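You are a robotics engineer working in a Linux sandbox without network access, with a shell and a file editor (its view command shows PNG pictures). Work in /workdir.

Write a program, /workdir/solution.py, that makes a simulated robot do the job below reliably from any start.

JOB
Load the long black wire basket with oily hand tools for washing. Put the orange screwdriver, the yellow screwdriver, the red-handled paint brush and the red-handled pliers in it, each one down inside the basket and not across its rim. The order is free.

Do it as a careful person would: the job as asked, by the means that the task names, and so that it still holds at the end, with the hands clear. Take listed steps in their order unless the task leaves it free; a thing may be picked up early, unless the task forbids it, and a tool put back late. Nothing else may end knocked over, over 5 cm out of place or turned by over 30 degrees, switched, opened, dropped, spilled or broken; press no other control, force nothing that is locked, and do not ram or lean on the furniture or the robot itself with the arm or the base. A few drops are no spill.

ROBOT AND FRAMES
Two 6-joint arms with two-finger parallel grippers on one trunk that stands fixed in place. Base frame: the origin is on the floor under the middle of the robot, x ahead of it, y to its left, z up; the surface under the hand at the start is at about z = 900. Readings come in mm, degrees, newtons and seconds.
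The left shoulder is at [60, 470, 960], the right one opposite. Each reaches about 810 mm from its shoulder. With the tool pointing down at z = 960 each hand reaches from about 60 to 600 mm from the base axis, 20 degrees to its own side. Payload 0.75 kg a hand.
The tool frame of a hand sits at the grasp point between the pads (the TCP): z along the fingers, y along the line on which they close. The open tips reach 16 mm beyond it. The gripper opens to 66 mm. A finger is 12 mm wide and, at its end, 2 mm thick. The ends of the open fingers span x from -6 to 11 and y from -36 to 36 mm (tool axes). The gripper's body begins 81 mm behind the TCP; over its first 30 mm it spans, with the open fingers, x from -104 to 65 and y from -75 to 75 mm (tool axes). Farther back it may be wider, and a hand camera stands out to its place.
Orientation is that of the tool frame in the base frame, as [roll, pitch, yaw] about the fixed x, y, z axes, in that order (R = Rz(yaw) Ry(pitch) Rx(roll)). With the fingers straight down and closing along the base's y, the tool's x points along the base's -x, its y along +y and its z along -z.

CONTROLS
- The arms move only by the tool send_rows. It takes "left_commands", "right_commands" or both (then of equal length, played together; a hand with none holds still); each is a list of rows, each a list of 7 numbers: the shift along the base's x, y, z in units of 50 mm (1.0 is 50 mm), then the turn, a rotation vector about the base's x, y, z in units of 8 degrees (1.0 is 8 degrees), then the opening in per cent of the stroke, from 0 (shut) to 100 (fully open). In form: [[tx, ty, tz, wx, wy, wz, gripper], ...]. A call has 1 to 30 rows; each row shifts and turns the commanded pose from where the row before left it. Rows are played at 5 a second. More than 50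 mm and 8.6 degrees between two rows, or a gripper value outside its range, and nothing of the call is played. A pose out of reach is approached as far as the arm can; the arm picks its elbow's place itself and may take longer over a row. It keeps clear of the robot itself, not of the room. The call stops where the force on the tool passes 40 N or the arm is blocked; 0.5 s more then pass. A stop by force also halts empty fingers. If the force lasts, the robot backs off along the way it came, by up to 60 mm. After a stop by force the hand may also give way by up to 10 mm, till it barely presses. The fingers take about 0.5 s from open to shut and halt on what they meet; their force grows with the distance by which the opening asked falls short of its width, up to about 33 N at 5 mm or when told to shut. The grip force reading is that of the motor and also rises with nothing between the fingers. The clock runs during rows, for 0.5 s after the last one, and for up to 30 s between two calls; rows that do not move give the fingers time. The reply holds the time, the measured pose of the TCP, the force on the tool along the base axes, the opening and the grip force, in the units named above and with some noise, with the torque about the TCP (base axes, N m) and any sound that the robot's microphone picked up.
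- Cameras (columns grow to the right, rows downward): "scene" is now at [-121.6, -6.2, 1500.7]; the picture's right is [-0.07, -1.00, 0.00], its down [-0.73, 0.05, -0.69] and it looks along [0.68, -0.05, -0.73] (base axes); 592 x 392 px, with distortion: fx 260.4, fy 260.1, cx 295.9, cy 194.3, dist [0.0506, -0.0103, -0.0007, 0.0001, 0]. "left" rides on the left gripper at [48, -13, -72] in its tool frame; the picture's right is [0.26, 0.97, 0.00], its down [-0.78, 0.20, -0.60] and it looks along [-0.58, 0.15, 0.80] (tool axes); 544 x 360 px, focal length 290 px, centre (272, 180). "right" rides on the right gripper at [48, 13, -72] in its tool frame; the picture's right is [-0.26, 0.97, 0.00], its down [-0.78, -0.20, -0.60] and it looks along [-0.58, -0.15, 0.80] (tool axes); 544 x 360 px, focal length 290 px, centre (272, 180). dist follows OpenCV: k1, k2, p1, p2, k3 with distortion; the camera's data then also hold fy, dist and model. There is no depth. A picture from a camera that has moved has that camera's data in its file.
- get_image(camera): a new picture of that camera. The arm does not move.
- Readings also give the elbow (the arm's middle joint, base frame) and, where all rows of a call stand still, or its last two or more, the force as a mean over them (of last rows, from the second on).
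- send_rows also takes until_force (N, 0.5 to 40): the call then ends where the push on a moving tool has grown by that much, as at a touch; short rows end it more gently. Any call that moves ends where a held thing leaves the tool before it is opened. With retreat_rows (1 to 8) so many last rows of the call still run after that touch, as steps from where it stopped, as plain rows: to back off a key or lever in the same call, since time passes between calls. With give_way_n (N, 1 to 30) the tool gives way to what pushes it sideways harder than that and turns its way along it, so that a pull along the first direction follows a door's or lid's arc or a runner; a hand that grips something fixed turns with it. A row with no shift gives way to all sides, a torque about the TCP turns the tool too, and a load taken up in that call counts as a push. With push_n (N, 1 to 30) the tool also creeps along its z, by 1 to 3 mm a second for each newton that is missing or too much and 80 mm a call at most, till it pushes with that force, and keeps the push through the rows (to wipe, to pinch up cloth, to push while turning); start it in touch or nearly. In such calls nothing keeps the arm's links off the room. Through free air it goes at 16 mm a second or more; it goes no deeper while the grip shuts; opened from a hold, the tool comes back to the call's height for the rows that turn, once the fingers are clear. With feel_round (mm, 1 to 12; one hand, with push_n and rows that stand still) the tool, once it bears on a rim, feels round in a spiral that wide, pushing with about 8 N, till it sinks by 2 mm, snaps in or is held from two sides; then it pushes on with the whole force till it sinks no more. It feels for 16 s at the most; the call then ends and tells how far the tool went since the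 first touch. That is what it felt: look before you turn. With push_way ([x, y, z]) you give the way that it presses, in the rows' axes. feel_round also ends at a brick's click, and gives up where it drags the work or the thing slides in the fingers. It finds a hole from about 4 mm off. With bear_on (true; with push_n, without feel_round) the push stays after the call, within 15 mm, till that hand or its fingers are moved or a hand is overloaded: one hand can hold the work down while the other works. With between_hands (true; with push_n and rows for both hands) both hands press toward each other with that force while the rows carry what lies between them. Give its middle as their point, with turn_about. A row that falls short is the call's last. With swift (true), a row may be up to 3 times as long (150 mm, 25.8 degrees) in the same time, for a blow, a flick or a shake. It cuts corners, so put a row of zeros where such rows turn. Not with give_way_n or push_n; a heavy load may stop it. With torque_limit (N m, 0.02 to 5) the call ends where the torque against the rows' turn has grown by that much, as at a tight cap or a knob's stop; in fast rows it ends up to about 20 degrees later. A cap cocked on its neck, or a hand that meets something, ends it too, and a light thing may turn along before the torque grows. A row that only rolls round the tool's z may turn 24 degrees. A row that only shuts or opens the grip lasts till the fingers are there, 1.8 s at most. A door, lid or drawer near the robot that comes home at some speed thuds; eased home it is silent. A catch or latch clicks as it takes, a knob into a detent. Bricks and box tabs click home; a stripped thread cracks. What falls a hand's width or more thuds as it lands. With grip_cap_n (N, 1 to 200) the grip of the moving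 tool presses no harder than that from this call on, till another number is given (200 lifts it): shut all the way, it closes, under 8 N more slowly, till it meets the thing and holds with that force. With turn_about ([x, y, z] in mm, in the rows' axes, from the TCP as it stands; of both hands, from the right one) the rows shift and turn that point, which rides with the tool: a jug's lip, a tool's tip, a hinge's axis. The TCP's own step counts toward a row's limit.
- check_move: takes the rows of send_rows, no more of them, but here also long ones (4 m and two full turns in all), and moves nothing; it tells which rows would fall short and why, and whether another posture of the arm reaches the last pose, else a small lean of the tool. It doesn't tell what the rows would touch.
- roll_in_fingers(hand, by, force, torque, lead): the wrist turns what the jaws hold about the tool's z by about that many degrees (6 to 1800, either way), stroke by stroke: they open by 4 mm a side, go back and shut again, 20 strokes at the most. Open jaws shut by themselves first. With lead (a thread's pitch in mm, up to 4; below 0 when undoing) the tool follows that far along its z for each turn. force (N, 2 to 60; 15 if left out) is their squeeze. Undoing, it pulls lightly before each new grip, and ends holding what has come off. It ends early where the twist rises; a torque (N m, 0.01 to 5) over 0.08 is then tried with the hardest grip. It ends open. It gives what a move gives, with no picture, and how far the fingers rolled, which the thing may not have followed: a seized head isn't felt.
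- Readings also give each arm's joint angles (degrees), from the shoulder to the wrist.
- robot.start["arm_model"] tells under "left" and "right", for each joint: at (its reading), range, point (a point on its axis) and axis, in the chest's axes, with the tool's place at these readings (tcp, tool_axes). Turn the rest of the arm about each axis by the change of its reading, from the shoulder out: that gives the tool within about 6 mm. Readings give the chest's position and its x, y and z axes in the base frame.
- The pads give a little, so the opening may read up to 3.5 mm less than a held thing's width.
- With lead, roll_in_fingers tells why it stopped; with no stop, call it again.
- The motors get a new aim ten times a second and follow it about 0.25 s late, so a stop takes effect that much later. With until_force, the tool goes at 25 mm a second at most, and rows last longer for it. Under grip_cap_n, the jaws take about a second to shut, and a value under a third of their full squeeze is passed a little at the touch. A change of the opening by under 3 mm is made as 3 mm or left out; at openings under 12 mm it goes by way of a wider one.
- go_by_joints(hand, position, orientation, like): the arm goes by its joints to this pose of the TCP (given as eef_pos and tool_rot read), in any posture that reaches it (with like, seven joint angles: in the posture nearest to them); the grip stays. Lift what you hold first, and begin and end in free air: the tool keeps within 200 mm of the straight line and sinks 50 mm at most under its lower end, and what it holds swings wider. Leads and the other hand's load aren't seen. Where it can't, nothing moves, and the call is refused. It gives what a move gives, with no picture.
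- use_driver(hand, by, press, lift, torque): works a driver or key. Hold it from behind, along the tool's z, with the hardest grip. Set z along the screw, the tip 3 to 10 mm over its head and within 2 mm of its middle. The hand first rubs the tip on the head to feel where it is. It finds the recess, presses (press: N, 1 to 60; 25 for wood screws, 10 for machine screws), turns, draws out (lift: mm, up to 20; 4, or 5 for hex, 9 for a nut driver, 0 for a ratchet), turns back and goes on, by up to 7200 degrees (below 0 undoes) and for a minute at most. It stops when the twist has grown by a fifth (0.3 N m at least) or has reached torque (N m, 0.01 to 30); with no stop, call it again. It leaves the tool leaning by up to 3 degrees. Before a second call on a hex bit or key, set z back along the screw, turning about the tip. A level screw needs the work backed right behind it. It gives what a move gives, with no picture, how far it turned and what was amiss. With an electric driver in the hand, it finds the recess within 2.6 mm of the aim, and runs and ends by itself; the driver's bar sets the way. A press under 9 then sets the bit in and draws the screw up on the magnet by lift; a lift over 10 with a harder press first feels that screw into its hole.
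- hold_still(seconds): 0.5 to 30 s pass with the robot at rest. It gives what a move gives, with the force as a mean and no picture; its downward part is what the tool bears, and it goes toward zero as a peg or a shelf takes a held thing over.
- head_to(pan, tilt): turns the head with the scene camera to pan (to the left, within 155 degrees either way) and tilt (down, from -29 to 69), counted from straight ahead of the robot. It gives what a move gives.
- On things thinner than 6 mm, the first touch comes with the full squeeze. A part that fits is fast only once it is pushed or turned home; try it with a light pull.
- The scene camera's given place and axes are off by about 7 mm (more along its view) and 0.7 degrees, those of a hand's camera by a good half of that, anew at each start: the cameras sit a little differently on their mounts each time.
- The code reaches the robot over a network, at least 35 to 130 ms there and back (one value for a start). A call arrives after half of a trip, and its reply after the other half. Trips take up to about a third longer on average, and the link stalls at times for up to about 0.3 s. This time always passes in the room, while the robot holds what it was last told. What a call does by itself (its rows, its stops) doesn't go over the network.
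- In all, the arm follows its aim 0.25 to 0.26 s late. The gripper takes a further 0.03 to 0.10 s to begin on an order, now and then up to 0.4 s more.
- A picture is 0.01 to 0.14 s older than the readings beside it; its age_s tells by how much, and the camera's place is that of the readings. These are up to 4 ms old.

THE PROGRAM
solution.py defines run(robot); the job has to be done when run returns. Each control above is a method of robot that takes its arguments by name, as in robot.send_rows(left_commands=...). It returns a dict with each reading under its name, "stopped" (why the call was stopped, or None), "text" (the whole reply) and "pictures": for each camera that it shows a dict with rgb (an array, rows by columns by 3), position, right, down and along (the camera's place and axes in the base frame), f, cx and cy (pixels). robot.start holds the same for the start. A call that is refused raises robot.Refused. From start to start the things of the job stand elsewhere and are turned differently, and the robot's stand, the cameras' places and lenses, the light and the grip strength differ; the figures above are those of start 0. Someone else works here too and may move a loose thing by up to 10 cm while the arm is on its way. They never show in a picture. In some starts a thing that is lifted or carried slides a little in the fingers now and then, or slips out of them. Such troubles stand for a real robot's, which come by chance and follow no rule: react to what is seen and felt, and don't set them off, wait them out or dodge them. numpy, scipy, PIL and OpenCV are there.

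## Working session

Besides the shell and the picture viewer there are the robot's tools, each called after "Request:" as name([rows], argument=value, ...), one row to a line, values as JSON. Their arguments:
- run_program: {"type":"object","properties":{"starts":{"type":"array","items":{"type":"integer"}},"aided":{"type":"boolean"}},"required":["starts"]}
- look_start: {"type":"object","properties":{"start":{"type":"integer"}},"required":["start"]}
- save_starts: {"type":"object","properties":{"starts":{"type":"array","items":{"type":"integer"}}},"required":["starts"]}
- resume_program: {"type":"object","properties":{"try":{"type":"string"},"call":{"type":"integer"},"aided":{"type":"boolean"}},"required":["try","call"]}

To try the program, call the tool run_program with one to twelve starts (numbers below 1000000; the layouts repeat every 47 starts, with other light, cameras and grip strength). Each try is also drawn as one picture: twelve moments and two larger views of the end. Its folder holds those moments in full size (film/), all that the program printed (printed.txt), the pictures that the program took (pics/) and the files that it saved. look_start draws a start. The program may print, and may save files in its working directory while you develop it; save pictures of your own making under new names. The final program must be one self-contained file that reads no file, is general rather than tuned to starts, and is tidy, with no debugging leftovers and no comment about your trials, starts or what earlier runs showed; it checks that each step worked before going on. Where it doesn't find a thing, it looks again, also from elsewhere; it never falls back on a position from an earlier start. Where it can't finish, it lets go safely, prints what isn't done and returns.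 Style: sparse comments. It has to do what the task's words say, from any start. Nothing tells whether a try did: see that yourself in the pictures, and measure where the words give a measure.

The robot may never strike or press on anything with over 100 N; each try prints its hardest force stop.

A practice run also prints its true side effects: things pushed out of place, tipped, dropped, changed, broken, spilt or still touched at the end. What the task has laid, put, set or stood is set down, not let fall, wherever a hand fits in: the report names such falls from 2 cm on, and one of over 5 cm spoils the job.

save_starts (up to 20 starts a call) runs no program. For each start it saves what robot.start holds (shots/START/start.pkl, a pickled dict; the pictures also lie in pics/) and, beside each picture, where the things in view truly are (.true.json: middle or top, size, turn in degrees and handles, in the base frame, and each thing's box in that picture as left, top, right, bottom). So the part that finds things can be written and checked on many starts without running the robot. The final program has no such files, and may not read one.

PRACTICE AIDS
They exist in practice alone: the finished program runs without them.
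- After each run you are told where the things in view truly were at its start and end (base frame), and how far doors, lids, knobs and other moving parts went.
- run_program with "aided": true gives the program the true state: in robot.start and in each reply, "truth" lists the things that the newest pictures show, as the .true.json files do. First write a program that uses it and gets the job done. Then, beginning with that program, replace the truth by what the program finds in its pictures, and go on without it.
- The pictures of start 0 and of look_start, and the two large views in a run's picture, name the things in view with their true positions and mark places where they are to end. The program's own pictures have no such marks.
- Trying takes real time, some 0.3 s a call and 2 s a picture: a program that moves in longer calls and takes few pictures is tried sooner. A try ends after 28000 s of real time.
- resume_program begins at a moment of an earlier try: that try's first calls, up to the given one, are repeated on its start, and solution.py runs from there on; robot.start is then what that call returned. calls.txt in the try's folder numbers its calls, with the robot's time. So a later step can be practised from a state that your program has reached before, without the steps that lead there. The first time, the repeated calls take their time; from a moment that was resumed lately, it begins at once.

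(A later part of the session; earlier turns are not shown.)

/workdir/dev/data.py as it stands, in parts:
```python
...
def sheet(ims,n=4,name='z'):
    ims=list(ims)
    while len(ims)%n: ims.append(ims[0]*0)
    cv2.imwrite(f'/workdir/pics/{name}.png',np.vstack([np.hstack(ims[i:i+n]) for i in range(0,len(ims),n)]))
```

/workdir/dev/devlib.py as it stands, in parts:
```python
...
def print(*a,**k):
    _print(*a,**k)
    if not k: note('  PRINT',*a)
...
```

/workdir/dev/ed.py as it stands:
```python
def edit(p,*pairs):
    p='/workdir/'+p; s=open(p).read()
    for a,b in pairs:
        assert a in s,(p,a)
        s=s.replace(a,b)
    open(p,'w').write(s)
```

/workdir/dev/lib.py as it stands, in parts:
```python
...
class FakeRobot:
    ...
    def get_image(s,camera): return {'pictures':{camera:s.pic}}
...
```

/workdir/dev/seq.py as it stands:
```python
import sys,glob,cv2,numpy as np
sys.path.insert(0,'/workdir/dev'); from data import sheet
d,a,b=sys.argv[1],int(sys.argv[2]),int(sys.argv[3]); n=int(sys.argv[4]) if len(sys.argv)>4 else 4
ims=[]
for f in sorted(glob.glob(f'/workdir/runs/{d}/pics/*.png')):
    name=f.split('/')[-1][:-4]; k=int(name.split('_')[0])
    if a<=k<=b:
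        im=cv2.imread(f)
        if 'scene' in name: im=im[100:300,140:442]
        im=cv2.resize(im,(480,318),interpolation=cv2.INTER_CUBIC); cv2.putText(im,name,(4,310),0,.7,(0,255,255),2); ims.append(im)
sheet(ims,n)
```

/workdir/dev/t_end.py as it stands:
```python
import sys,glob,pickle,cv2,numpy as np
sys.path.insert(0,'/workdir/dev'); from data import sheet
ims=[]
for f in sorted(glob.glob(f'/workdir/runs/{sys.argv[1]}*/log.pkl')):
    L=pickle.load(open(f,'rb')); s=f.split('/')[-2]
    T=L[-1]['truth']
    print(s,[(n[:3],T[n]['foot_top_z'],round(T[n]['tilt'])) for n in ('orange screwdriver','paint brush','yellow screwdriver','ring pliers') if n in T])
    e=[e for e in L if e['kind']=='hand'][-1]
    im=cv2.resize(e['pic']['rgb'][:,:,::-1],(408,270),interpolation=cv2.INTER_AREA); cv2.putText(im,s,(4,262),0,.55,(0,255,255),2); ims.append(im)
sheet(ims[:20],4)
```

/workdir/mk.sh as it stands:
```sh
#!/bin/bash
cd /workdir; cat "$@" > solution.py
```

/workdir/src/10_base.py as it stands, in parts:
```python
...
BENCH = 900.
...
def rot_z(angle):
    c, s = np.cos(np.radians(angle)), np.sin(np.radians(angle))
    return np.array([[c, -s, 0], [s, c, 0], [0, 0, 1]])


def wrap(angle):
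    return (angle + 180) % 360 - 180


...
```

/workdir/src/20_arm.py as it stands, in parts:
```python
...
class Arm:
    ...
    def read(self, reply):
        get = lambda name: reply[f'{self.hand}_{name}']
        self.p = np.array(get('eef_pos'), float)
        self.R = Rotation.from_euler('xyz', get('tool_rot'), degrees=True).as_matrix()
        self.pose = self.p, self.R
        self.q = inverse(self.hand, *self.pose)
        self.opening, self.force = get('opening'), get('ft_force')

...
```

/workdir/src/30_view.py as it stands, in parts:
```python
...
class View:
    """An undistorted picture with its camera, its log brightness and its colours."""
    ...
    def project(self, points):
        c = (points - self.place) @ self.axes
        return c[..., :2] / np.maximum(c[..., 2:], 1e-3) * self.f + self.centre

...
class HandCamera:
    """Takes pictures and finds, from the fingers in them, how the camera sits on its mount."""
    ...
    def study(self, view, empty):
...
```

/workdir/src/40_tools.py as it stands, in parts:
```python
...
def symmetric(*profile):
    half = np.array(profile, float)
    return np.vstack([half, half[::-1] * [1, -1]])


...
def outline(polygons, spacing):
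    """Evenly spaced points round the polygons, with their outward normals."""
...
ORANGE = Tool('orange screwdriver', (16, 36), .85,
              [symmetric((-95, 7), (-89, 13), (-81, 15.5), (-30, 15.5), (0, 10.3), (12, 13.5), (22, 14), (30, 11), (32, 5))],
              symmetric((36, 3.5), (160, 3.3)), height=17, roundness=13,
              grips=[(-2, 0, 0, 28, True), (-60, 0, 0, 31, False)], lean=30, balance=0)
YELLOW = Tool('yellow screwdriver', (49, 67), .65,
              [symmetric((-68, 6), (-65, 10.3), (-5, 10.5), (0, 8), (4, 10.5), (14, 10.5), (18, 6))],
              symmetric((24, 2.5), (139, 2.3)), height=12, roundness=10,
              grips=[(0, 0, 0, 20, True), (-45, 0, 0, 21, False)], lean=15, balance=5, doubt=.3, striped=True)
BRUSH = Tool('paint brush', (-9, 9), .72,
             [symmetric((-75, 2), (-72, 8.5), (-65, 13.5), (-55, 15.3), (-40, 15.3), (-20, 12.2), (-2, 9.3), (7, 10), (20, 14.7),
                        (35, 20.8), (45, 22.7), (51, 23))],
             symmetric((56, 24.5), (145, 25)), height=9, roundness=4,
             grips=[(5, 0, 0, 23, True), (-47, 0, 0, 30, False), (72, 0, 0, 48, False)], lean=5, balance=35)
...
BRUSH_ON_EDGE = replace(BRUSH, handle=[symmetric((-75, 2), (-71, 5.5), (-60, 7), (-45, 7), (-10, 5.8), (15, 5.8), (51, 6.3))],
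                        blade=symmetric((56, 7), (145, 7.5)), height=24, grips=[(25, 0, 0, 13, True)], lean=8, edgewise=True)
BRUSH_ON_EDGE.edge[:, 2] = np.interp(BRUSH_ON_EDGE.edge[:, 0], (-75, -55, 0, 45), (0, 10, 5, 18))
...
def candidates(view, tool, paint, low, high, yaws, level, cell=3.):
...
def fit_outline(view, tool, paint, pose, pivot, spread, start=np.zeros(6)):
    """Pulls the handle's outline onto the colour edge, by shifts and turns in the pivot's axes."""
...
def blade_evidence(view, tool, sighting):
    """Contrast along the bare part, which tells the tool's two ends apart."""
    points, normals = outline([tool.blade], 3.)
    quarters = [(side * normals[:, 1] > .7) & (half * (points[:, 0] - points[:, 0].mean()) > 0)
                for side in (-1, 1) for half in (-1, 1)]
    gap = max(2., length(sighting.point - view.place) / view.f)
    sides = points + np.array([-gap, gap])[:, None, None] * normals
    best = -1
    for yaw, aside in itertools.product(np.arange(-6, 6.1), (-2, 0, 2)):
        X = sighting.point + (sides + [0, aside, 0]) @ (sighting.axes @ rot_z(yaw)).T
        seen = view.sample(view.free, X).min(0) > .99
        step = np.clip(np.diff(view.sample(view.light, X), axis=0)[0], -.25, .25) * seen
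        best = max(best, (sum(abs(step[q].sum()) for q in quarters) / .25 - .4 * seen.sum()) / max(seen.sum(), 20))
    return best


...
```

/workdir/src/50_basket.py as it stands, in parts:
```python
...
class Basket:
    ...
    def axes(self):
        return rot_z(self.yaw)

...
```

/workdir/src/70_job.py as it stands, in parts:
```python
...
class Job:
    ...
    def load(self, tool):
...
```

```bash
cd /workdir; cat > dev/t_edge3.py <<'E'
import sys,pickle,glob
sys.path.insert(0,'/workdir/dev'); from data import sheet
exec(''.join(open(f).read() for f in sorted(glob.glob('/workdir/src/*.py'))))
L=pickle.load(open('/workdir/runs/052_start266/log.pkl','rb'))
ims=[]
for e in L:
    if e['kind']=='hand' and e['n'] in (207,228,250,272,295,443,529):
        t=e['truth'].get('paint brush')
        v=View(e['pic']); p,R=e['pose']; cam=object.__new__(HandCamera)
        cam.arm=type('A',(),dict(opening=e['opening']))(); cam.place,cam.axes=(v.place-p)@R,R.T@v.axes
        cam.votes=-((HandCamera.SHIFTS-e['shift'])**2).sum(1); v=cam.study(v,False)
        c=np.array(t['centre'][:2])-35*rot_z(t['yaw'])[:2,0]; tool=BRUSH_ON_EDGE
        paint=v.paint(tool,np.r_[c,900])
        im=e['pic']['rgb'][...,::-1].astype(np.uint8).copy(); im=cv2.resize(im,None,fx=1.5,fy=1.5)
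        for (fill,point,yaw),col in zip(candidates(v,tool,paint,c-170,c+170,range(0,360,6),BENCH)[:2],((0,255,0),(255,255,0))):
            s=fit_outline(v,tool,paint,(point,rot_z(yaw)),(point,np.eye(3)),(30,30,4,3,3,20))
            print(e['n'],round(wrap(s.yaw-t['yaw'])),'fill %.2f m %.2f strain %.1f blade %.2f'%(fill,s.match,s.strain,blade_evidence(v,tool,s)),s.point.round())
            for uv in v.project(s.point+np.vstack([tool.edge,outline([tool.blade],3.)[0]])@s.axes.T): cv2.circle(im,tuple((uv*1.5).astype(int).clip(-999,3000).tolist()),1,col,-1)
        ims.append(im)
sheet(ims[:4],2)
E
python3 dev/t_edge3.py
```

```text
207 3 fill 0.84 m 0.95 strain 0.1 blade 0.13 [313. 352. 925.]
207 -177 fill 0.83 m 0.94 strain 0.1 blade 0.20 [334. 336. 925.]
228 3 fill 0.88 m 1.00 strain 0.5 blade 0.33 [310. 348. 927.]
228 -177 fill 0.83 m 0.95 strain 0.7 blade -0.10 [297. 358. 927.]
250 3 fill 0.75 m 0.94 strain 1.7 blade 0.11 [315. 349. 921.]
250 -178 fill 0.74 m 0.82 strain 0.1 blade -0.19 [296. 363. 923.]
272 2 fill 0.83 m 0.97 strain 0.1 blade 0.14 [319. 352. 925.]
272 -178 fill 0.81 m 0.95 strain 0.2 blade -0.15 [322. 350. 925.]
295 3 fill 0.83 m 0.95 strain 0.1 blade 0.19 [311. 352. 925.]
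295 -176 fill 0.82 m 0.93 strain 0.2 blade 0.13 [331. 338. 925.]
443 4 fill 0.83 m 0.90 strain 0.5 blade 0.24 [317. 342. 927.]
443 -176 fill 0.82 m 0.88 strain 0.7 blade 0.10 [303. 351. 927.]
529 3 fill 0.83 m 0.94 strain 0.3 blade 0.22 [300. 357. 925.]
529 -175 fill 0.82 m 0.91 strain 0.4 blade 0.18 [323. 341. 926.]
```

View /workdir/pics/z.png

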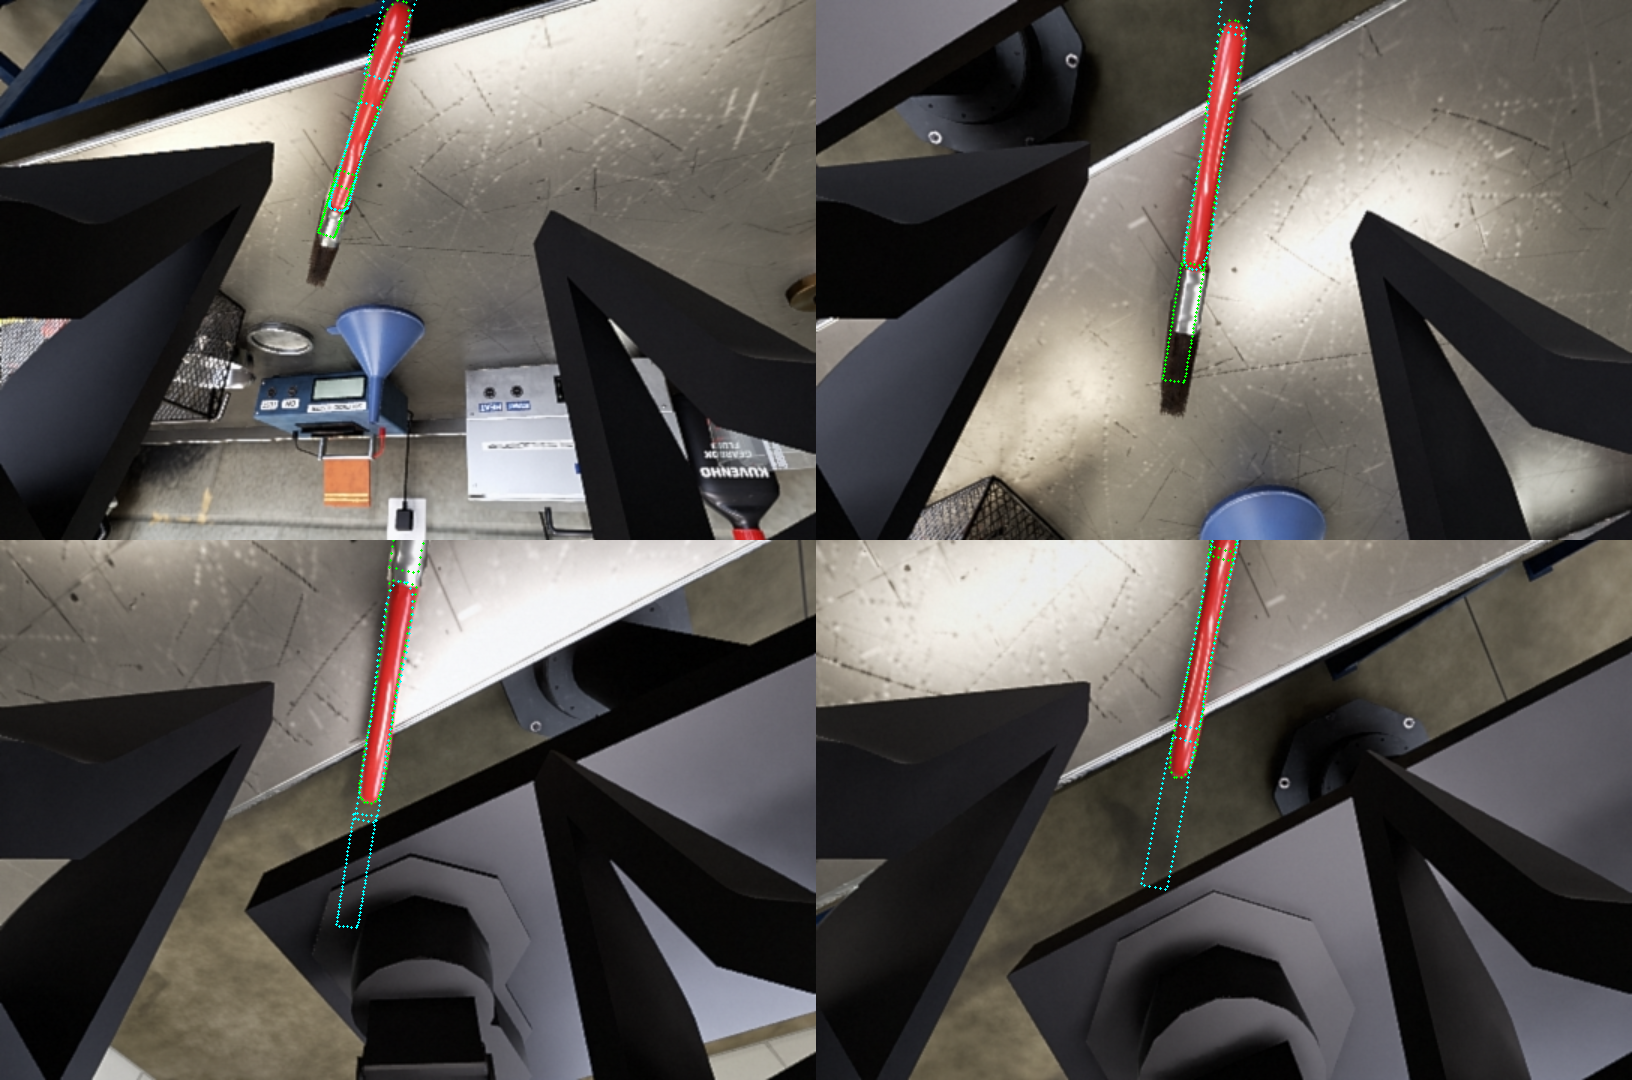

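```bash
cd /workdir; python3 - <<'E'
import sys
sys.path.insert(0,'/workdir/dev')
from ed import edit
edit('src/40_tools.py',
("""(sides + [0, aside, 0]) @""","""(sides + [0, aside, tool.height * tool.edgewise]) @"""))
E
python3 dev/t_edge3.py; python3 dev/t_edge2.py | tail -1; ls dev/*.py | tr '\n' ' '; grep -l "inside" dev/*.py; sed -n 196,204p runs/052_start266/calls.txt
```

```text
207 3 fill 0.84 m 0.95 strain 0.1 blade 0.30 [313. 352. 925.]
207 -177 fill 0.83 m 0.94 strain 0.1 blade 0.27 [334. 336. 925.]
228 3 fill 0.88 m 1.00 strain 0.5 blade 0.35 [310. 348. 927.]
228 -177 fill 0.83 m 0.95 strain 0.7 blade -0.01 [297. 358. 927.]
250 3 fill 0.75 m 0.94 strain 1.7 blade 0.10 [315. 349. 921.]
250 -178 fill 0.74 m 0.82 strain 0.1 blade -0.05 [296. 363. 923.]
272 2 fill 0.83 m 0.97 strain 0.1 blade 0.00 [319. 352. 925.]
272 -178 fill 0.81 m 0.95 strain 0.2 blade -0.14 [322. 350. 925.]
295 3 fill 0.83 m 0.95 strain 0.1 blade 0.31 [311. 352. 925.]
295 -176 fill 0.82 m 0.93 strain 0.2 blade 0.20 [331. 338. 925.]
443 4 fill 0.83 m 0.90 strain 0.5 blade 0.20 [317. 342. 927.]
443 -176 fill 0.82 m 0.88 strain 0.7 blade 0.17 [303. 351. 927.]
529 3 fill 0.83 m 0.94 strain 0.3 blade 0.18 [300. 357. 925.]
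529 -175 fill 0.82 m 0.91 strain 0.4 blade 0.15 [323. 341. 926.]
370 [0.13   0.2838 0.48   0.8   ]
dev/bdata.py dev/c_bench.py dev/common.py dev/data.py dev/devlib.py dev/e_close.py dev/e_collect.py dev/e_margin.py dev/e_pliers.py dev/e_short.py dev/e_slip.py dev/e_tilt.py dev/ed.py dev/final_v1.py dev/final_v2.py dev/fit_finger.py dev/hang.py dev/jerr.py dev/kin.py dev/lib.py dev/logsheet.py dev/mk_held.py dev/ortho.py dev/probe_lib.py dev/rect.py dev/replay.py dev/seq.py dev/show.py dev/stand.py dev/t_215.py dev/t_215b.py dev/t_215c.py dev/t_215d.py dev/t_b107.py dev/t_bask.py dev/t_bask2.py dev/t_bask3.py dev/t_bprof.py dev/t_busy.py dev/t_carve.py dev/t_centre.py dev/t_clutter.py dev/t_creep.py dev/t_desync.py dev/t_dir.py dev/t_drop.py dev/t_drop2.py dev/t_edge.py dev/t_edge2.py dev/t_edge3.py dev/t_end.py dev/t_fin.py dev/t_fit.py dev/t_hand.py dev/t_held.py dev/t_held2.py dev/t_held3.py dev/t_high.py dev/t_j5.py dev/t_last.py dev/t_leads.py dev/t_lean.py dev/t_look.py dev/t_moved.py dev/t_near.py dev/t_opts.py dev/t_oshape.py dev/t_paint.py dev/t_path.py dev/t_plan.py dev/t_rect.py dev/t_rel.py dev/t_relay.py dev/t_rim.py dev/t_rival.py dev/t_scene.py dev/t_shape.py dev/t_slip.py dev/t_speck.py dev/t_stand.py dev/t_swing.py dev/t_tmpl.py dev/t_tools.py dev/t_ystrip.py dev/tab2.py dev/tip.py dev/vis.py dev/devlib.py
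dev/final_v1.py
dev/final_v2.py
196 274.9 s send_rows
197 275.9 s send_rows
198 279.4 s send_rows
199 280.5 s send_rows
200 281.7 s send_rows
201 282.7 s send_rows
202 288.7 s send_rows
203 288.8 s get_image
204 294.1 s send_rows
```

```bash
cd /workdir; python3 - <<'E'
import sys
sys.path.insert(0,'/workdir/dev')
from ed import edit
edit('src/40_tools.py',
("""blade=symmetric((56, 7), (145, 7.5))""","""blade=symmetric((95, 7), (145, 7.5))"""))
E
python3 dev/t_edge3.py; python3 dev/t_edge2.py | tail -1
cat > dev/hook.py <<'E'

_prepare=Job.prepare
def _prep(self):
    _prepare(self); self.inside|={YELLOW,ORANGE}; self.lifted|={YELLOW,ORANGE,BRUSH}; self.released|={YELLOW,ORANGE}
Job.prepare=_prep
E
./mk.sh src/*.py dev/devlib.py dev/hook.py
```

```text
207 3 fill 0.84 m 0.95 strain 0.1 blade 0.26 [313. 352. 925.]
207 -177 fill 0.83 m 0.94 strain 0.1 blade 0.14 [334. 336. 925.]
228 3 fill 0.88 m 1.00 strain 0.5 blade 0.38 [310. 348. 927.]
228 -177 fill 0.83 m 0.95 strain 0.7 blade 0.00 [297. 358. 927.]
250 3 fill 0.75 m 0.94 strain 1.7 blade 0.00 [315. 349. 921.]
250 -178 fill 0.74 m 0.82 strain 0.1 blade 0.08 [296. 363. 923.]
272 2 fill 0.83 m 0.97 strain 0.1 blade 0.00 [319. 352. 925.]
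272 -178 fill 0.81 m 0.95 strain 0.2 blade -0.22 [322. 350. 925.]
295 3 fill 0.83 m 0.95 strain 0.1 blade 0.24 [311. 352. 925.]
295 -176 fill 0.82 m 0.93 strain 0.2 blade 0.14 [331. 338. 925.]
443 4 fill 0.83 m 0.90 strain 0.5 blade 0.26 [317. 342. 927.]
443 -176 fill 0.82 m 0.88 strain 0.7 blade 0.00 [303. 351. 927.]
529 3 fill 0.83 m 0.94 strain 0.3 blade 0.27 [300. 357. 925.]
529 -175 fill 0.82 m 0.91 strain 0.4 blade 0.04 [323. 341. 926.]
370 [0.13   0.2838 0.468  0.8   ]
```

Request:
resume_program(try="052_start266", call=202, aided=true)

```text
start 266: the program crashed; ended at 289 s after 0 calls; force stops 0; side effects: none; picture: runs/053_start266/film.png
truly, at the start (base frame, mm): orange screwdriver middle [386.0, -26.0, 920.0], turned -88.0 degrees; yellow screwdriver middle [306.0, -412.0, 913.0], turned 93.0 degrees; paint brush middle [436.0, 298.0, 908.0], turned -33.0 degrees; ring pliers middle [629.0, -452.0, 906.0], turned 98.0 degrees; hex key middle [454.0, -434.0, 902.0], turned -175.0 degrees; shift solenoid middle [522.0, -660.0, 1011.0], turned -158.0 degrees; shift solenoid middle [536.0, -692.0, 1011.0], turned -158.0 degrees; shift solenoid middle [546.0, -720.0, 1011.0], turned -158.0 degrees; clutch drum middle [471.0, -759.0, 940.0], turned -90.0 degrees; valve body middle [504.0, -775.0, 1010.0], turned -158.0 degrees; shift solenoid middle [556.0, -751.0, 1011.0], turned -158.0 degrees; pliers handle middle [635.0, -403.0, 906.0], turned to -0.0 degrees (shut 0.0, open 24.0); shift solenoid middle [568.0, -782.0, 1011.0], turned -158.0 degrees
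truly, at the end (base frame, mm): orange screwdriver middle [493.0, -39.0, 924.0], turned 93.0 degrees; mesh basket top [495.0, -80.0, 905.0], turned -90.0 degrees; yellow screwdriver middle [462.0, -125.0, 914.0], turned 94.0 degrees; paint brush middle [345.0, 339.0, 924.0], turned -39.0 degrees; ring pliers middle [629.0, -452.0, 906.0], turned 98.0 degrees; shift solenoid middle [522.0, -660.0, 1011.0], turned -158.0 degrees; shift solenoid middle [536.0, -692.0, 1011.0], turned -158.0 degrees; clutch drum middle [471.0, -759.0, 940.0], turned -90.0 degrees; valve body middle [504.0, -775.0, 1010.0], turned -158.0 degrees; hex key middle [454.0, -434.0, 902.0], turned -175.0 degrees; shift solenoid middle [546.0, -720.0, 1011.0], turned -158.0 degrees; shift solenoid middle [556.0, -751.0, 1011.0], turned -158.0 degrees; shift solenoid middle [568.0, -782.0, 1011.0], turned -158.0 degrees
truly, parts that move: pliers handle turns from 0 (shut) to 24 (open) degrees: -0 at the start, -0 to -0 on the way, -0 at the end; bath heat key slides from 0 (shut) to 2 (open) mm: -0 at the start, -0 to -0 on the way, -0 at the end; bath start key slides from 0 (shut) to 2 (open) mm: -0 at the start, -0 to -0 on the way, -0 at the end; pump hub bush slides from 0 (shut) to 15 (open) mm: 0 at the start, 0 to 0 on the way, 0 at the end
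Traceback (most recent call last):
  File "solution.py", line 1694, in run
    try: _run(SPY)
         ~~~~^^^^^
  File "solution.py", line 1607, in run
    job = Job(robot)
  File "solution.py", line 1190, in __init__
    self.cameras = {hand: HandCamera(arm) for hand, arm in self.arms.items()}
                          ~~~~~~~~~~^^^^^
  File "solution.py", line 374, in __init__
    view = View(arm.robot.start['pictures'][arm.hand])
                ~~~~~~~~~~~~~~~~~~~~~~~~~~~^^^^^^^^^^
KeyError: 'left'
```

```bash
cd /workdir; cat >> dev/hook.py <<'E'
_init=Job.__init__
def _init2(self,robot):
    robot.start=dict(robot.start,pictures={h:robot.get_image(camera=h)['pictures'][h] for h in ('left','right','scene')}); _init(self,robot)
Job.__init__=_init2
E
./mk.sh src/*.py dev/devlib.py dev/hook.py
```

```text
(no output)
```

Request:
resume_program(try="052_start266", call=202, aided=true)

```text
start 266: the program ran to its end; ended at 546 s after 174 calls; force stops 0; side effects: none; picture: runs/054_start266/film.png
truly, at the start (base frame, mm): orange screwdriver middle [386.0, -26.0, 920.0], turned -88.0 degrees; yellow screwdriver middle [306.0, -412.0, 913.0], turned 93.0 degrees; paint brush middle [436.0, 298.0, 908.0], turned -33.0 degrees; ring pliers middle [629.0, -452.0, 906.0], turned 98.0 degrees; hex key middle [454.0, -434.0, 902.0], turned -175.0 degrees; shift solenoid middle [522.0, -660.0, 1011.0], turned -158.0 degrees; shift solenoid middle [536.0, -692.0, 1011.0], turned -158.0 degrees; shift solenoid middle [546.0, -720.0, 1011.0], turned -158.0 degrees; clutch drum middle [471.0, -759.0, 940.0], turned -90.0 degrees; valve body middle [504.0, -775.0, 1010.0], turned -158.0 degrees; shift solenoid middle [556.0, -751.0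, 1011.0], turned -158.0 degrees; pliers handle middle [635.0, -403.0, 906.0], turned to -0.0 degrees (shut 0.0, open 24.0); shift solenoid middle [568.0, -782.0, 1011.0], turned -158.0 degrees
truly, at the end (base frame, mm): orange screwdriver middle [492.0, -39.0, 924.0], turned 94.0 degrees; mesh basket top [496.0, -80.0, 905.0], turned -90.0 degrees; yellow screwdriver middle [463.0, -125.0, 914.0], turned 95.0 degrees; paint brush middle [492.0, -74.0, 945.0], turned -79.0 degrees; ring pliers middle [476.0, -121.0, 954.0], turned -10.0 degrees; shift solenoid middle [522.0, -660.0, 1011.0], turned -158.0 degrees; shift solenoid middle [536.0, -692.0, 1011.0], turned -158.0 degrees; clutch drum middle [471.0, -759.0, 940.0], turned -90.0 degrees; valve body middle [504.0, -775.0, 1010.0], turned -158.0 degrees; hex key middle [454.0, -434.0, 902.0], turned -175.0 degrees; shift solenoid middle [546.0, -720.0, 1011.0], turned -158.0 degrees; shift solenoid middle [556.0, -751.0, 1011.0], turned -158.0 degrees; shift solenoid middle [568.0, -782.0, 1011.0], turned -158.0 degrees
truly, parts that move: pliers handle turns from 0 (shut) to 24 (open) degrees: -0 at the start, -0 to 4.7 on the way, 4.7 at the end; test key slides from 0 (shut) to 2 (open) mm: -0 at the start, -0 to -0 on the way, -0 at the end; tester on key slides from 0 (shut) to 2 (open) mm: -0 at the start, -0 to -0 on the way, -0 at the end; bath start key slides from 0 (shut) to 2 (open) mm: -0 at the start, -0 to -0 on the way, -0 at the end
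All four tools are in the basket.
```

```bash
cd /workdir; cut -c1-200 runs/054_start266/notes.txt | sed -n 4,30p; python3 dev/t_end.py 054; python3 dev/seq.py 054_start266 20 110 4
```

```text
 14  319s fit_to_basket [-1.1 16.2 -2.1  1.9 -0.2 -1. ] [211.9  77.5   0.   69.6  10.2  48.5   8.7  49. ] 
 14  319s inspect  B([495. -73.] 0.0 0.66) offset [17.2 -6.4 -2.5] contents [1878, 4493, 1778, 1812]
 17  331s locate S([309. 369. 909.] -31 seen 1.00 m 0.63 f 0.68 st 0 sc 1.10) paint brush T([345.0, 339.0, 924.0] yaw -39 tilt 89 z [887.0, 961.0])
 17  331s plan_pick H(left pai t-33 l0 + g0) S([309. 369. 909.] -31 seen 1.00 m 0.63 f 0.68 st 0 sc 1.10)
 21  344s sight S([317. 352. 925.] -37 seen 1.00 m 0.96 f 0.80 st 0 sc 1.50) 
 21  344s plan_pick H(left pai t22 l0 -) S([309. 368. 909.] -37 seen 1.00 m 0.96 f 0.80 st 0 sc 1.50)
 26  359s sight S([313. 353. 925.] -36 seen 1.00 m 0.96 f 0.83 st 0 sc 1.70) 
 31  364s sight S([322. 348. 927.] -35 seen 0.71 m 1.00 f 0.74 st 1 sc 1.56) 
 36  368s sight S([314. 354. 930.] -34 seen 0.52 m 0.99 f 0.71 st 1 sc 1.44) 
 41  372s sight S([322. 352. 928.] -33 seen 0.65 m 0.96 f 0.58 st 2 sc 1.28) 
 51  381s touch_down - p[350. 335. 922.] op 34.0 g0 F[-7.3, 4.2, 15.0] exp 922
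 52  381s sight S([317. 354. 930.] -32 seen 0.49 m 0.96 f 0.48 st 1 sc 1.10) 
 55 LIFT [351. 335. 926.] -> [ 394.  334. 1084.] straight [ 350.  334. 1084.] edge 270.0
 56  387s grasp S([322. 352. 928.] -33 seen 0.65 m 0.96 f 0.58 st 2 sc 1.28) p[ 396.  333. 1082.] op 12.6 g33 F[2.3, -0.6, -9.2]
 57  387s check_hold  H(left pai t22 l0 -) m 0.98 op 12.6 p[ 396.  333. 1082.] T([393.0, 339.0, 1080.0] yaw -38 tilt 84 z [1043.0, 1117.0])
 60  392s check_hold  H(left pai t22 l0 -) m 0.97 op 12.0 p[ 494.   15. 1140.] T([493.0, 15.0, 1127.0] yaw -93 tilt 88 z [1031.0, 1223.0])
 60  392s fit_to_basket [ 2.2  8.1 -2.6  0.2 -1.5  0.1] [22.1  0.   0.   0.   0.   0.   0.   0. ] 
 66  396s check_hold  H(left pai t22 l0 -) m 0.97 op 12.2 p[ 495.    2. 1138.] T([493.0, 2.0, 1126.0] yaw -94 tilt 87 z [1030.0, 1221.0])
 66  396s fit_to_basket [ 2.   8.1 -2.6  0.3 -1.4  0.3] [27.8  0.   0.   0.   0.   0.   0.   0. ] 
 72  400s check_hold  H(left pai t22 l0 -) m 0.99 op 12.2 p[ 496.  -27. 1096.] T([493.0, -26.0, 1084.0] yaw -95 tilt 86 z [987.0, 1180.0])
 72  400s fit_to_basket [-3.   8.1 -9.3  2.8  2.  -1.5] [45.2 69.6  0.   0.   0.   0.   0.   0. ] 
 85  415s put_in - D(c223 [ 495.   10. 1140.]->[ 495.  -55. 1032.] z[ 0. -9. -5.]) T([495.0, -79.0, 942.0] yaw -87 tilt 4 z [926.0, 959.0])
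 88  423s leaning_out - 
 88  423s tip_in - T([495.0, -79.0, 942.0] yaw -87 tilt 4 z [926.0, 959.0])
 93  433s fit_to_basket [-4.9 -9.8  1.7  5.   1.1 -1.4] [179.6 184.2   0.  143.1  78.2  52.1   0.   42.4] 
 93  433s inspect  B([499. -80.] -0.1 0.66) offset [16.6  1.7 -2.5] contents [1270, 244, 4283, 4364]
 93  433s on_rim - 
054_start266 [('ora', [900.0, 948.0], 3), ('pai', [932.0, 957.0], 3), ('yel', [904.0, 924.0], 90), ('rin', [921.0, 987.0], 14)]Traceback (most recent call last):
  File "/workdir/dev/seq.py", line 11, in <module>
    sheet(ims,n)
    ~~~~~^^^^^^^
  File "/workdir/dev/data.py", line 10, in sheet
    cv2.imwrite(f'/workdir/pics/{name}.png',np.vstack([np.hstack(ims[i:i+n]) for i in range(0,len(ims),n)]))
                                            ~~~~~~~~~^^^^^^^^^^^^^^^^^^^^^^^^^^^^^^^^^^^^^^^^^^^^^^^^^^^^^^
    return _nx.concatenate(arrs, 0, dtype=dtype, casting=casting)
           ~~~~~~~~~~~~~~~^^^^^^^^^^^^^^^^^^^^^^^^^^^^^^^^^^^^^^^
ValueError: need at least one array to concatenate
```

View /workdir/pics/z.png

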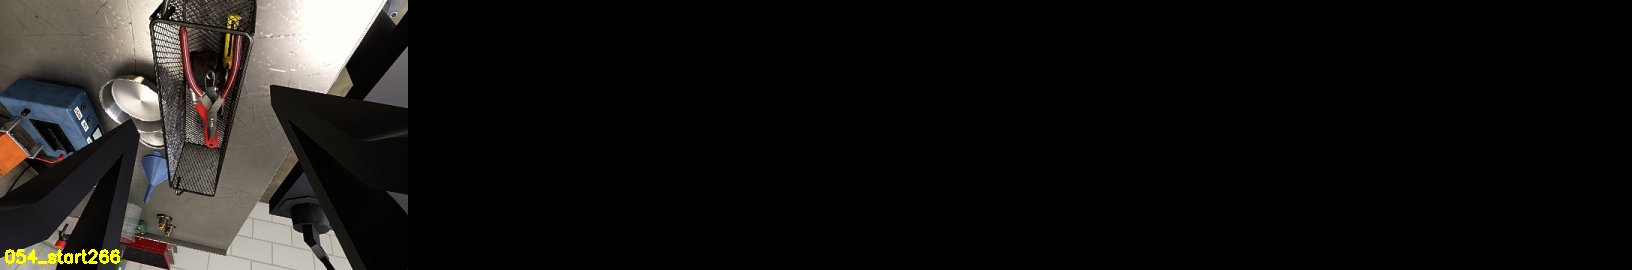

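```bash
cd /workdir; sed -n 5,62p runs/052_start265/notes.txt | cut -c1-175 | grep -v "fit_to_basket\|on_rim"
```

```text
 11   32s inspect  B([444. -88.] 1.0 0.75) offset [ 3.8 -3.5 -5. ] contents [0, 0, 0, 0]
 14   41s locate S([ 299. -304.  912.] -91 seen 1.00 m 0.88 f 0.80 st 0 sc 1.89) yellow screwdriver T([302.0, -340.0, 913.0] yaw -92 tilt 2 z [898.0, 929.0])
 14   41s plan_pick H(right yel t22 l7 - g0) S([ 299. -304.  912.] -91 seen 1.00 m 0.88 f 0.80 st 0 sc 1.89)
 18   53s sight S([ 305. -311.  915.] -91 seen 1.00 m 0.95 f 0.83 st 0 sc 2.22) 
 23   58s sight S([ 306. -302.  919.] -91 seen 0.70 m 0.97 f 0.78 st 1 sc 1.61) 
 25   60s sight S([ 306. -302.  916.] -91 seen 0.70 m 0.98 f 0.83 st 1 sc 1.71) 
 28   63s sight S([ 306. -303.  915.] -91 seen 0.74 m 0.99 f 0.85 st 1 sc 1.75) 
 38   72s touch_down - p[ 304. -304.  923.] op 42.2 g1 F[-3.4, 1.6, 9.7] exp 924
 39   72s sight S([ 305. -303.  913.] -91 seen 0.74 m 0.93 f 0.84 st 0 sc 1.71) 
 43   76s touch_down - p[ 305. -305.  922.] op 30.4 g1 F[-1.7, 5.2, 10.5] exp 921
 45 LIFT [ 305. -305.  922.] -> [ 352. -305. 1081.] straight [ 284. -305. 1081.] edge 231.0
   STOP call 46 stopped in row 11 (right hand): the held thing left the tool [([354.3, -305.2, 1081.9], [5.0, 4.2, 6.1], 472)]
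  PRINT yellow screwdriver: stopped in row 11 (right hand): the held thing left the tool; the commanded pose is now the measured one
 51   90s locate S([ 392. -530.  912.] -31 seen 1.00 m 0.89 f 0.77 st 0 sc 1.80) yellow screwdriver T([430.0, -543.0, 912.0] yaw -28 tilt 90 z [900.0, 924.0])
 51   90s plan_pick H(right yel t-33 l0 + g0) S([ 392. -530.  912.] -31 seen 1.00 m 0.89 f 0.77 st 0 sc 1.80)
 56  104s sight S([ 393. -531.  910.] -30 seen 1.00 m 0.89 f 0.72 st 0 sc 1.77) 
 62  111s sight S([ 395. -528.  908.] -31 seen 1.00 m 0.99 f 0.71 st 1 sc 1.86) 
 64  113s sight S([ 396. -527.  907.] -30 seen 1.00 m 0.99 f 0.73 st 0 sc 2.02) 
 68  116s sight S([ 397. -525.  906.] -30 seen 1.00 m 1.00 f 0.73 st 0 sc 2.14) 
   STOP call 78 stopped in row 1 (right hand):  at 40 N  [([392.9, -520.6, 916.1], [4.5, -1.3, 0.7], 264)]
 79  127s touch_down - p[ 395. -518.  916.] op 41.0 g0 F[1.5, 2.9, 1.9] exp 910
 80  127s sight S([ 398. -525.  901.] -30 seen 1.00 m 0.91 f 0.73 st 2 sc 2.00) 
  PRINT yellow screwdriver: a finger has not come down to the bench
 84  139s locate S([ 391. -530.  912.] -31 seen 1.00 m 0.89 f 0.77 st 0 sc 1.80) yellow screwdriver T([430.0, -543.0, 912.0] yaw -28 tilt 90 z [900.0, 924.0])
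 84  139s plan_pick H(right yel t11 l-7 - g0) S([ 391. -530.  912.] -31 seen 1.00 m 0.89 f 0.77 st 0 sc 1.80)
 88  147s sight S([ 394. -535.  912.] -30 seen 1.00 m 1.00 f 0.86 st 0 sc 2.11) 
 94  153s sight S([ 398. -535.  906.] -29 seen 0.77 m 0.99 f 0.64 st 2 sc 1.46) 
 96  155s sight S([ 403. -538.  900.] -29 seen 0.73 m 0.96 f 0.57 st 2 sc 1.42) 
 98  157s sight S([ 403. -536.  904.] -29 seen 0.71 m 0.96 f 0.55 st 4 sc 1.36) 
105  164s touch_down - p[ 402. -534.  920.] op 41.4 g0 F[3.8, -2.1, 12.9] exp 913
106  164s sight S([ 407. -539.  902.] -29 seen 0.77 m 0.93 f 0.59 st 1 sc 1.63) 
  PRINT yellow screwdriver: a finger has not come down to the bench
109  170s locate S([ 391. -530.  912.] -31 seen 1.00 m 0.89 f 0.77 st 0 sc 1.81) yellow screwdriver T([430.0, -543.0, 912.0] yaw -28 tilt 90 z [900.0, 924.0])
109  170s plan_pick H(right yel t-11 l7 + g0) S([ 391. -530.  912.] -31 seen 1.00 m 0.89 f 0.77 st 0 sc 1.81)
114  183s sight S([ 390. -529.  908.] -29 seen 1.00 m 0.99 f 0.80 st 1 sc 2.10) 
119  188s sight S([ 391. -527.  904.] -29 seen 1.00 m 1.00 f 0.78 st 1 sc 2.09) 
122  191s sight S([ 392. -526.  903.] -29 seen 1.00 m 1.00 f 0.74 st 0 sc 2.11) 
125  193s sight S([ 392. -525.  902.] -29 seen 1.00 m 1.00 f 0.75 st 0 sc 2.05) 
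135  202s touch_down - p[ 390. -519.  918.] op 41.4 g0 F[-8.4, 0.0, 10.9] exp 910
136  202s sight S([ 392. -525.  902.] -29 seen 1.00 m 1.00 f 0.73 st 1 sc 1.89) 
  PRINT yellow screwdriver: a finger has not come down to the bench
140  214s locate S([ 391. -530.  912.] -31 seen 1.00 m 0.89 f 0.77 st 0 sc 1.80) yellow screwdriver T([430.0, -543.0, 912.0] yaw -28 tilt 90 z [900.0, 924.0])
140  214s plan_pick H(right yel t33 l-7 - g0) S([ 391. -530.  912.] -31 seen 1.00 m 0.89 f 0.77 st 0 sc 1.80)
144  223s sight S([ 399. -538.  912.] -31 seen 1.00 m 0.91 f 0.79 st 0 sc 1.93) 
150  229s sight S([ 410. -542.  905.] -30 seen 0.89 m 0.96 f 0.85 st 3 sc 1.89) 
153  233s sight S([ 412. -543.  903.] -30 seen 0.77 m 0.93 f 0.68 st 0 sc 1.73) 
158  237s sight S([ 411. -541.  905.] -29 seen 0.77 m 0.94 f 0.68 st 0 sc 1.64) 
169  247s touch_down - p[ 412. -535.  921.] op 41.0 g0 F[-11.2, -0.2, 5.0] exp 915
170  247s sight S([ 406. -538.  909.] -29 seen 0.70 m 0.94 f 0.74 st 1 sc 1.77) 
174  251s touch_down - p[ 416. -533.  921.] op 29.6 g0 F[-11.3, -1.2, -0.6] exp 920
176 LIFT [ 416. -533.  921.] -> [ 425. -516. 1080.] straight [ 425. -516. 1080.] edge 231.0
177  256s grasp S([ 411. -541.  905.] -29 seen 0.77 m 0.94 f 0.68 st 0 sc 1.64) p[ 427. -519. 1078.] op 15.6 g33 F[-0.1, -1.2, -9.3]
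178  256s check_hold  H(right yel t33 l-7 - g0) m 0.60 op 15.6 p[ 427. -519. 1078.] T([444.0, -524.0, 1069.0] yaw -25 tilt 91 z [1056.0, 1082.0])
182  264s check_hold  H(right yel t33 l-7 - g0) m 0.66 op 15.6 p[ 433. -324. 1193.] T([429.0, -311.0, 1178.0] yaw 94 tilt 83 z [1118.0, 1237.0])
187  268s check_hold  H(right yel t38 l-7 - g0) m 0.88 op 15.6 p[ 448. -312. 1155.] T([444.0, -299.0, 1140.0] yaw 95 tilt 82 z [1082.0, 1199.0])
191  271s check_hold  H(right yel t38 l-7 - g0) m 0.84 op 15.6 p[ 454. -295. 1185.] T([451.0, -283.0, 1168.0] yaw 99 tilt 96 z [1100.0, 1235.0])
```

```bash
cd /workdir; grep -n "pai\|STOP\|PRINT\|relay\|set_down" runs/052_start263/notes.txt | cut -c1-190 | head -40; python3 dev/t_end.py 052
```

```text
39:   STOP call 113 stopped in row 10 (right hand): the held thing left the tool [([358.5, -62.5, 1036.5], [3.7, 5.6, 3.1], 596)]
40:  PRINT orange screwdriver: stopped in row 10 (right hand): the held thing left the tool; the commanded pose is now the measured one
70:197  284s locate S([384. 205. 909.] 53 seen 1.00 m 0.90 f 0.84 st 0 sc 1.56) paint brush T([405.0, 234.0, 908.0] yaw 53 tilt 0 z [900.0, 917.0])
71:197  284s plan_pick H(left pai t-0 l0 - g0) S([384. 205. 909.] 53 seen 1.00 m 0.90 f 0.84 st 0 sc 1.56)
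80:230  321s check_hold  H(left pai t-0 l0 - g0) m 1.00 op 22.7 p[ 406.  208. 1074.] T([423.0, 233.0, 1067.0] yaw 53 tilt 1 z [1057.0, 1076.0])
81:230  321s plan_relay S([335. 116. 909.] 81 seen 0.00 m 0.00 f 0.00 st 0 sc 0.00) 
83:247  346s set_down - S([335. 116. 909.] 81 seen 0.00 m 0.00 f 0.00 st 0 sc 0.00) T([340.0, 155.0, 908.0] yaw 84 tilt 0 z [900.0, 917.0])
84:  PRINT paint brush: the basket is out of reach with this hold
85:251  357s locate S([338. 119. 909.] 84 seen 1.00 m 0.81 f 0.76 st 0 sc 1.39) paint brush T([340.0, 155.0, 908.0] yaw 84 tilt 0 z [900.0, 917.0])
86:251  357s plan_pick H(right pai t-33 l0 + g0) S([338. 119. 909.] 84 seen 1.00 m 0.81 f 0.76 st 0 sc 1.39)
94:   STOP call 287 stopped in row 7 (right hand): the held thing left the tool [([365.4, 118.7, 969.2], [-8.9, -12.1, -4.5], 590)]
95:  PRINT paint brush: stopped in row 7 (right hand): the held thing left the tool; the commanded pose is now the measured one
96:293  413s locate S([347. 125. 909.] 85 seen 1.00 m 0.79 f 0.72 st 0 sc 1.34) paint brush T([349.0, 162.0, 908.0] yaw 85 tilt 0 z [900.0, 917.0])
97:293  413s plan_pick H(left pai t-0 l0 + g0) S([347. 125. 909.] 85 seen 1.00 m 0.79 f 0.72 st 0 sc 1.34)
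105:   STOP call 322 stopped in row 11 (left hand): the held thing left the tool [([407.4, 123.6, 1069.7], [12.8, -13.0, 11.4], 579)]
106:  PRINT paint brush: stopped in row 11 (left hand): the held thing left the tool; the commanded pose is now the measured one
107:327  459s locate S([377.  78. 909.] 83 seen 1.00 m 0.73 f 0.80 st 0 sc 1.34) paint brush T([381.0, 116.0, 908.0] yaw 82 tilt 179 z [898.0, 917.0])
108:327  459s plan_pick H(left pai t-22 l0 - g0) S([377.  78. 909.] 83 seen 1.00 m 0.73 f 0.80 st 0 sc 1.34)
117:360  498s check_hold  H(left pai t-22 l0 - g0) m 1.00 op 23.4 p[ 409.   85. 1071.] T([414.0, 113.0, 1064.0] yaw 83 tilt 179 z [1055.0, 1073.0])
118:360  498s plan_relay S([337.  46. 909.] 80 seen 0.00 m 0.00 f 0.00 st 0 sc 0.00) 
120:379  524s set_down - S([337.  46. 909.] 80 seen 0.00 m 0.00 f 0.00 st 0 sc 0.00) T([345.0, 86.0, 908.0] yaw 82 tilt 179 z [898.0, 917.0])
121:  PRINT paint brush: the basket is out of reach with this hold
122:383  535s locate S([341.  48. 909.] 82 seen 1.00 m 0.74 f 0.81 st 0 sc 1.36) paint brush T([345.0, 86.0, 908.0] yaw 82 tilt 179 z [898.0, 917.0])
123:383  535s plan_pick H(right pai t22 l-2 - g0) S([341.  48. 909.] 82 seen 1.00 m 0.74 f 0.81 st 0 sc 1.36)
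132:422  578s check_hold  H(right pai t22 l-2 - g0) m 1.00 op 22.5 p[ 387.    3. 1078.] T([394.0, 36.0, 1071.0] yaw 82 tilt 177 z [1061.0, 1081.0])
134:426  584s check_hold  H(right pai t22 l-2 - g0) m 0.95 op 22.5 p[ 445. -394. 1224.] T([448.0, -365.0, 1199.0] yaw 88 tilt 157 z [1148.0, 1249.0])
136:432  589s check_hold  H(right pai t22 l-2 - g0) m 1.00 op 22.5 p[ 457. -383. 1149.] T([459.0, -355.0, 1121.0] yaw 87 tilt 154 z [1065.0, 1178.0])
138:437  594s check_hold  H(right pai t22 l-2 - g0) m 0.87 op 22.5 p[ 460. -306. 1086.] T([462.0, -278.0, 1059.0] yaw 87 tilt 154 z [1002.0, 1116.0])
146:455  625s locate - paint brush T([459.0, -184.0, 927.0] yaw 92 tilt 151 z [900.0, 954.0])
178:  PRINT All four tools are in the basket.
052_start215 [('ora', [904.0, 935.0], 90), ('pai', [898.0, 938.0], 7), ('yel', [902.0, 927.0], 1), ('rin', [899.0, 986.0], 19)]
052_start257 [('ora', [894.0, 940.0], 90), ('pai', [899.0, 942.0], 8), ('yel', [902.0, 927.0], 1), ('rin', [895.0, 956.0], 23)]
052_start260 [('ora', [903.0, 936.0], 90), ('pai', [903.0, 922.0], 1), ('yel', [896.0, 927.0], 178), ('rin', [909.0, 944.0], 13)]
052_start263 [('ora', [904.0, 935.0], 90), ('pai', [902.0, 945.0], 156), ('yel', [896.0, 927.0], 178), ('rin', [911.0, 975.0], 26)]
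052_start264 [('ora', [901.0, 941.0], 1), ('pai', [910.0, 958.0], 13), ('yel', [902.0, 933.0], 2), ('rin', [886.0, 1050.0], 62)]
052_start265 [('ora', [900.0, 962.0], 6), ('pai', [891.0, 964.0], 89), ('yel', [895.0, 928.0], 90), ('rin', [900.0, 972.0], 15)]
052_start266 [('ora', [900.0, 948.0], 3), ('pai', [887.0, 961.0], 89), ('yel', [904.0, 924.0], 90), ('rin', [893.0, 952.0], 148)]
052_start267 [('ora', [904.0, 935.0], 90), ('pai', [902.0, 946.0], 7), ('yel', [902.0, 927.0], 1), ('rin', [935.0, 954.0], 2)]
```

```bash
cd /workdir; tail -22 runs/052_start264/notes.txt | cut -c1-190; ls runs/052_start264/film; python3 - <<'E'
import cv2,glob,numpy as np
fs=sorted(glob.glob('/workdir/runs/052_start264/pics/*.png'))[-6:]
ims=[]
for f in fs:
    im=cv2.imread(f)
    if 'scene' in f: im=im[90:230,200:411]
    im=cv2.resize(im,(640,424),interpolation=cv2.INTER_CUBIC); cv2.putText(im,f.split('/')[-1],(4,410),0,.7,(0,255,255),2); ims.append(im)
cv2.imwrite('/workdir/pics/z.png',np.vstack([np.hstack(ims[:3]),np.hstack(ims[3:])]))
E
```

```text
239  348s grasp S([ 596. -492.  903.] 1 seen 0.55 m 1.00 f 0.54 st 1 sc 1.09) p[ 533. -445. 1066.] op 12.5 g22 F[-4.4, -2.2, -9.5]
240  348s check_hold  H(right pli t-22 l4 + g1) m 0.95 op 12.5 p[ 533. -445. 1066.] T([558.0, -467.0, 1059.0] yaw -108 tilt 1 z [1051.0, 1068.0])
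243  356s check_hold  H(right pli t-22 l4 + g1) m 0.99 op 12.2 p[ 457.  -96. 1219.] T([455.0, -88.0, 1187.0] yaw 116 tilt 76 z [1079.0, 1296.0])
243  356s fit_to_basket [ 1.3 -0.6 -5.3  0.  -0.  -0.8] [0. 0. 0. 0. 0. 0. 0. 0.] 
249  362s check_hold  H(right pli t-22 l4 + g1) m 0.99 op 12.2 p[ 454.  -98. 1200.] T([452.0, -89.0, 1167.0] yaw 116 tilt 76 z [1059.0, 1275.0])
249  362s fit_to_basket [ 1.3 -0.6 -5.3  0.  -0.  -0.8] [0. 0. 0. 0. 0. 0. 0. 0.] 
252  367s check_hold  H(right pli t-22 l4 + g1) m 0.99 op 12.2 p[ 453.  -99. 1133.] T([449.0, -90.0, 1100.0] yaw 117 tilt 75 z [992.0, 1208.0])
252  367s fit_to_basket [ 1.3 -0.6 -5.3  0.  -0.  -0.8] [0. 0. 0. 0. 0. 0. 0. 0.] 
264  385s put_in - D(c118 [ 454. -100. 1193.]->[ 454. -100. 1050.] z[ 7.  2. -7.]) T([476.0, -97.0, 968.0] yaw 138 tilt 62 z [886.0, 1050.0])
267  393s leaning_out - 
267  393s tip_in - T([476.0, -97.0, 968.0] yaw 138 tilt 62 z [886.0, 1050.0])
271  402s fit_to_basket [-6.8 -0.9  0.9  0.1 -0.4  2.3] [124.7 204.9 139.2 101.5  61.3  96.3  27.5   0. ] 
271  402s inspect  B([447. -33.] 0.6 0.66) offset [ 5.9 15.9 12. ] contents [0, 2765, 5917, 6121]
271  402s on_rim - 
271  402s locate - pliers T([476.0, -97.0, 968.0] yaw 138 tilt 62 z [886.0, 1050.0])
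274  405s fit_to_basket [-3.8 -1.3 -3.8 -0.4 -1.5  2. ] [121.  198.6  91.  108.2  63.   95.8  26.9   0. ] 
274  405s inspect  B([449. -32.] 0.5 0.66) offset [ 5.9 15.9 12. ] contents [0, 2632, 6123, 6315]
276  412s on_rim - 
276  412s on_rim - 
276  412s on_rim - 
276  412s on_rim - 
  PRINT All four tools are in the basket.
00_0s.png
01_43s.png
02_75s.png
03_106s.png
04_141s.png
05_192s.png
06_234s.png
07_290s.png
08_318s.png
09_362s.png
10_393s.png
11_413s.png
```

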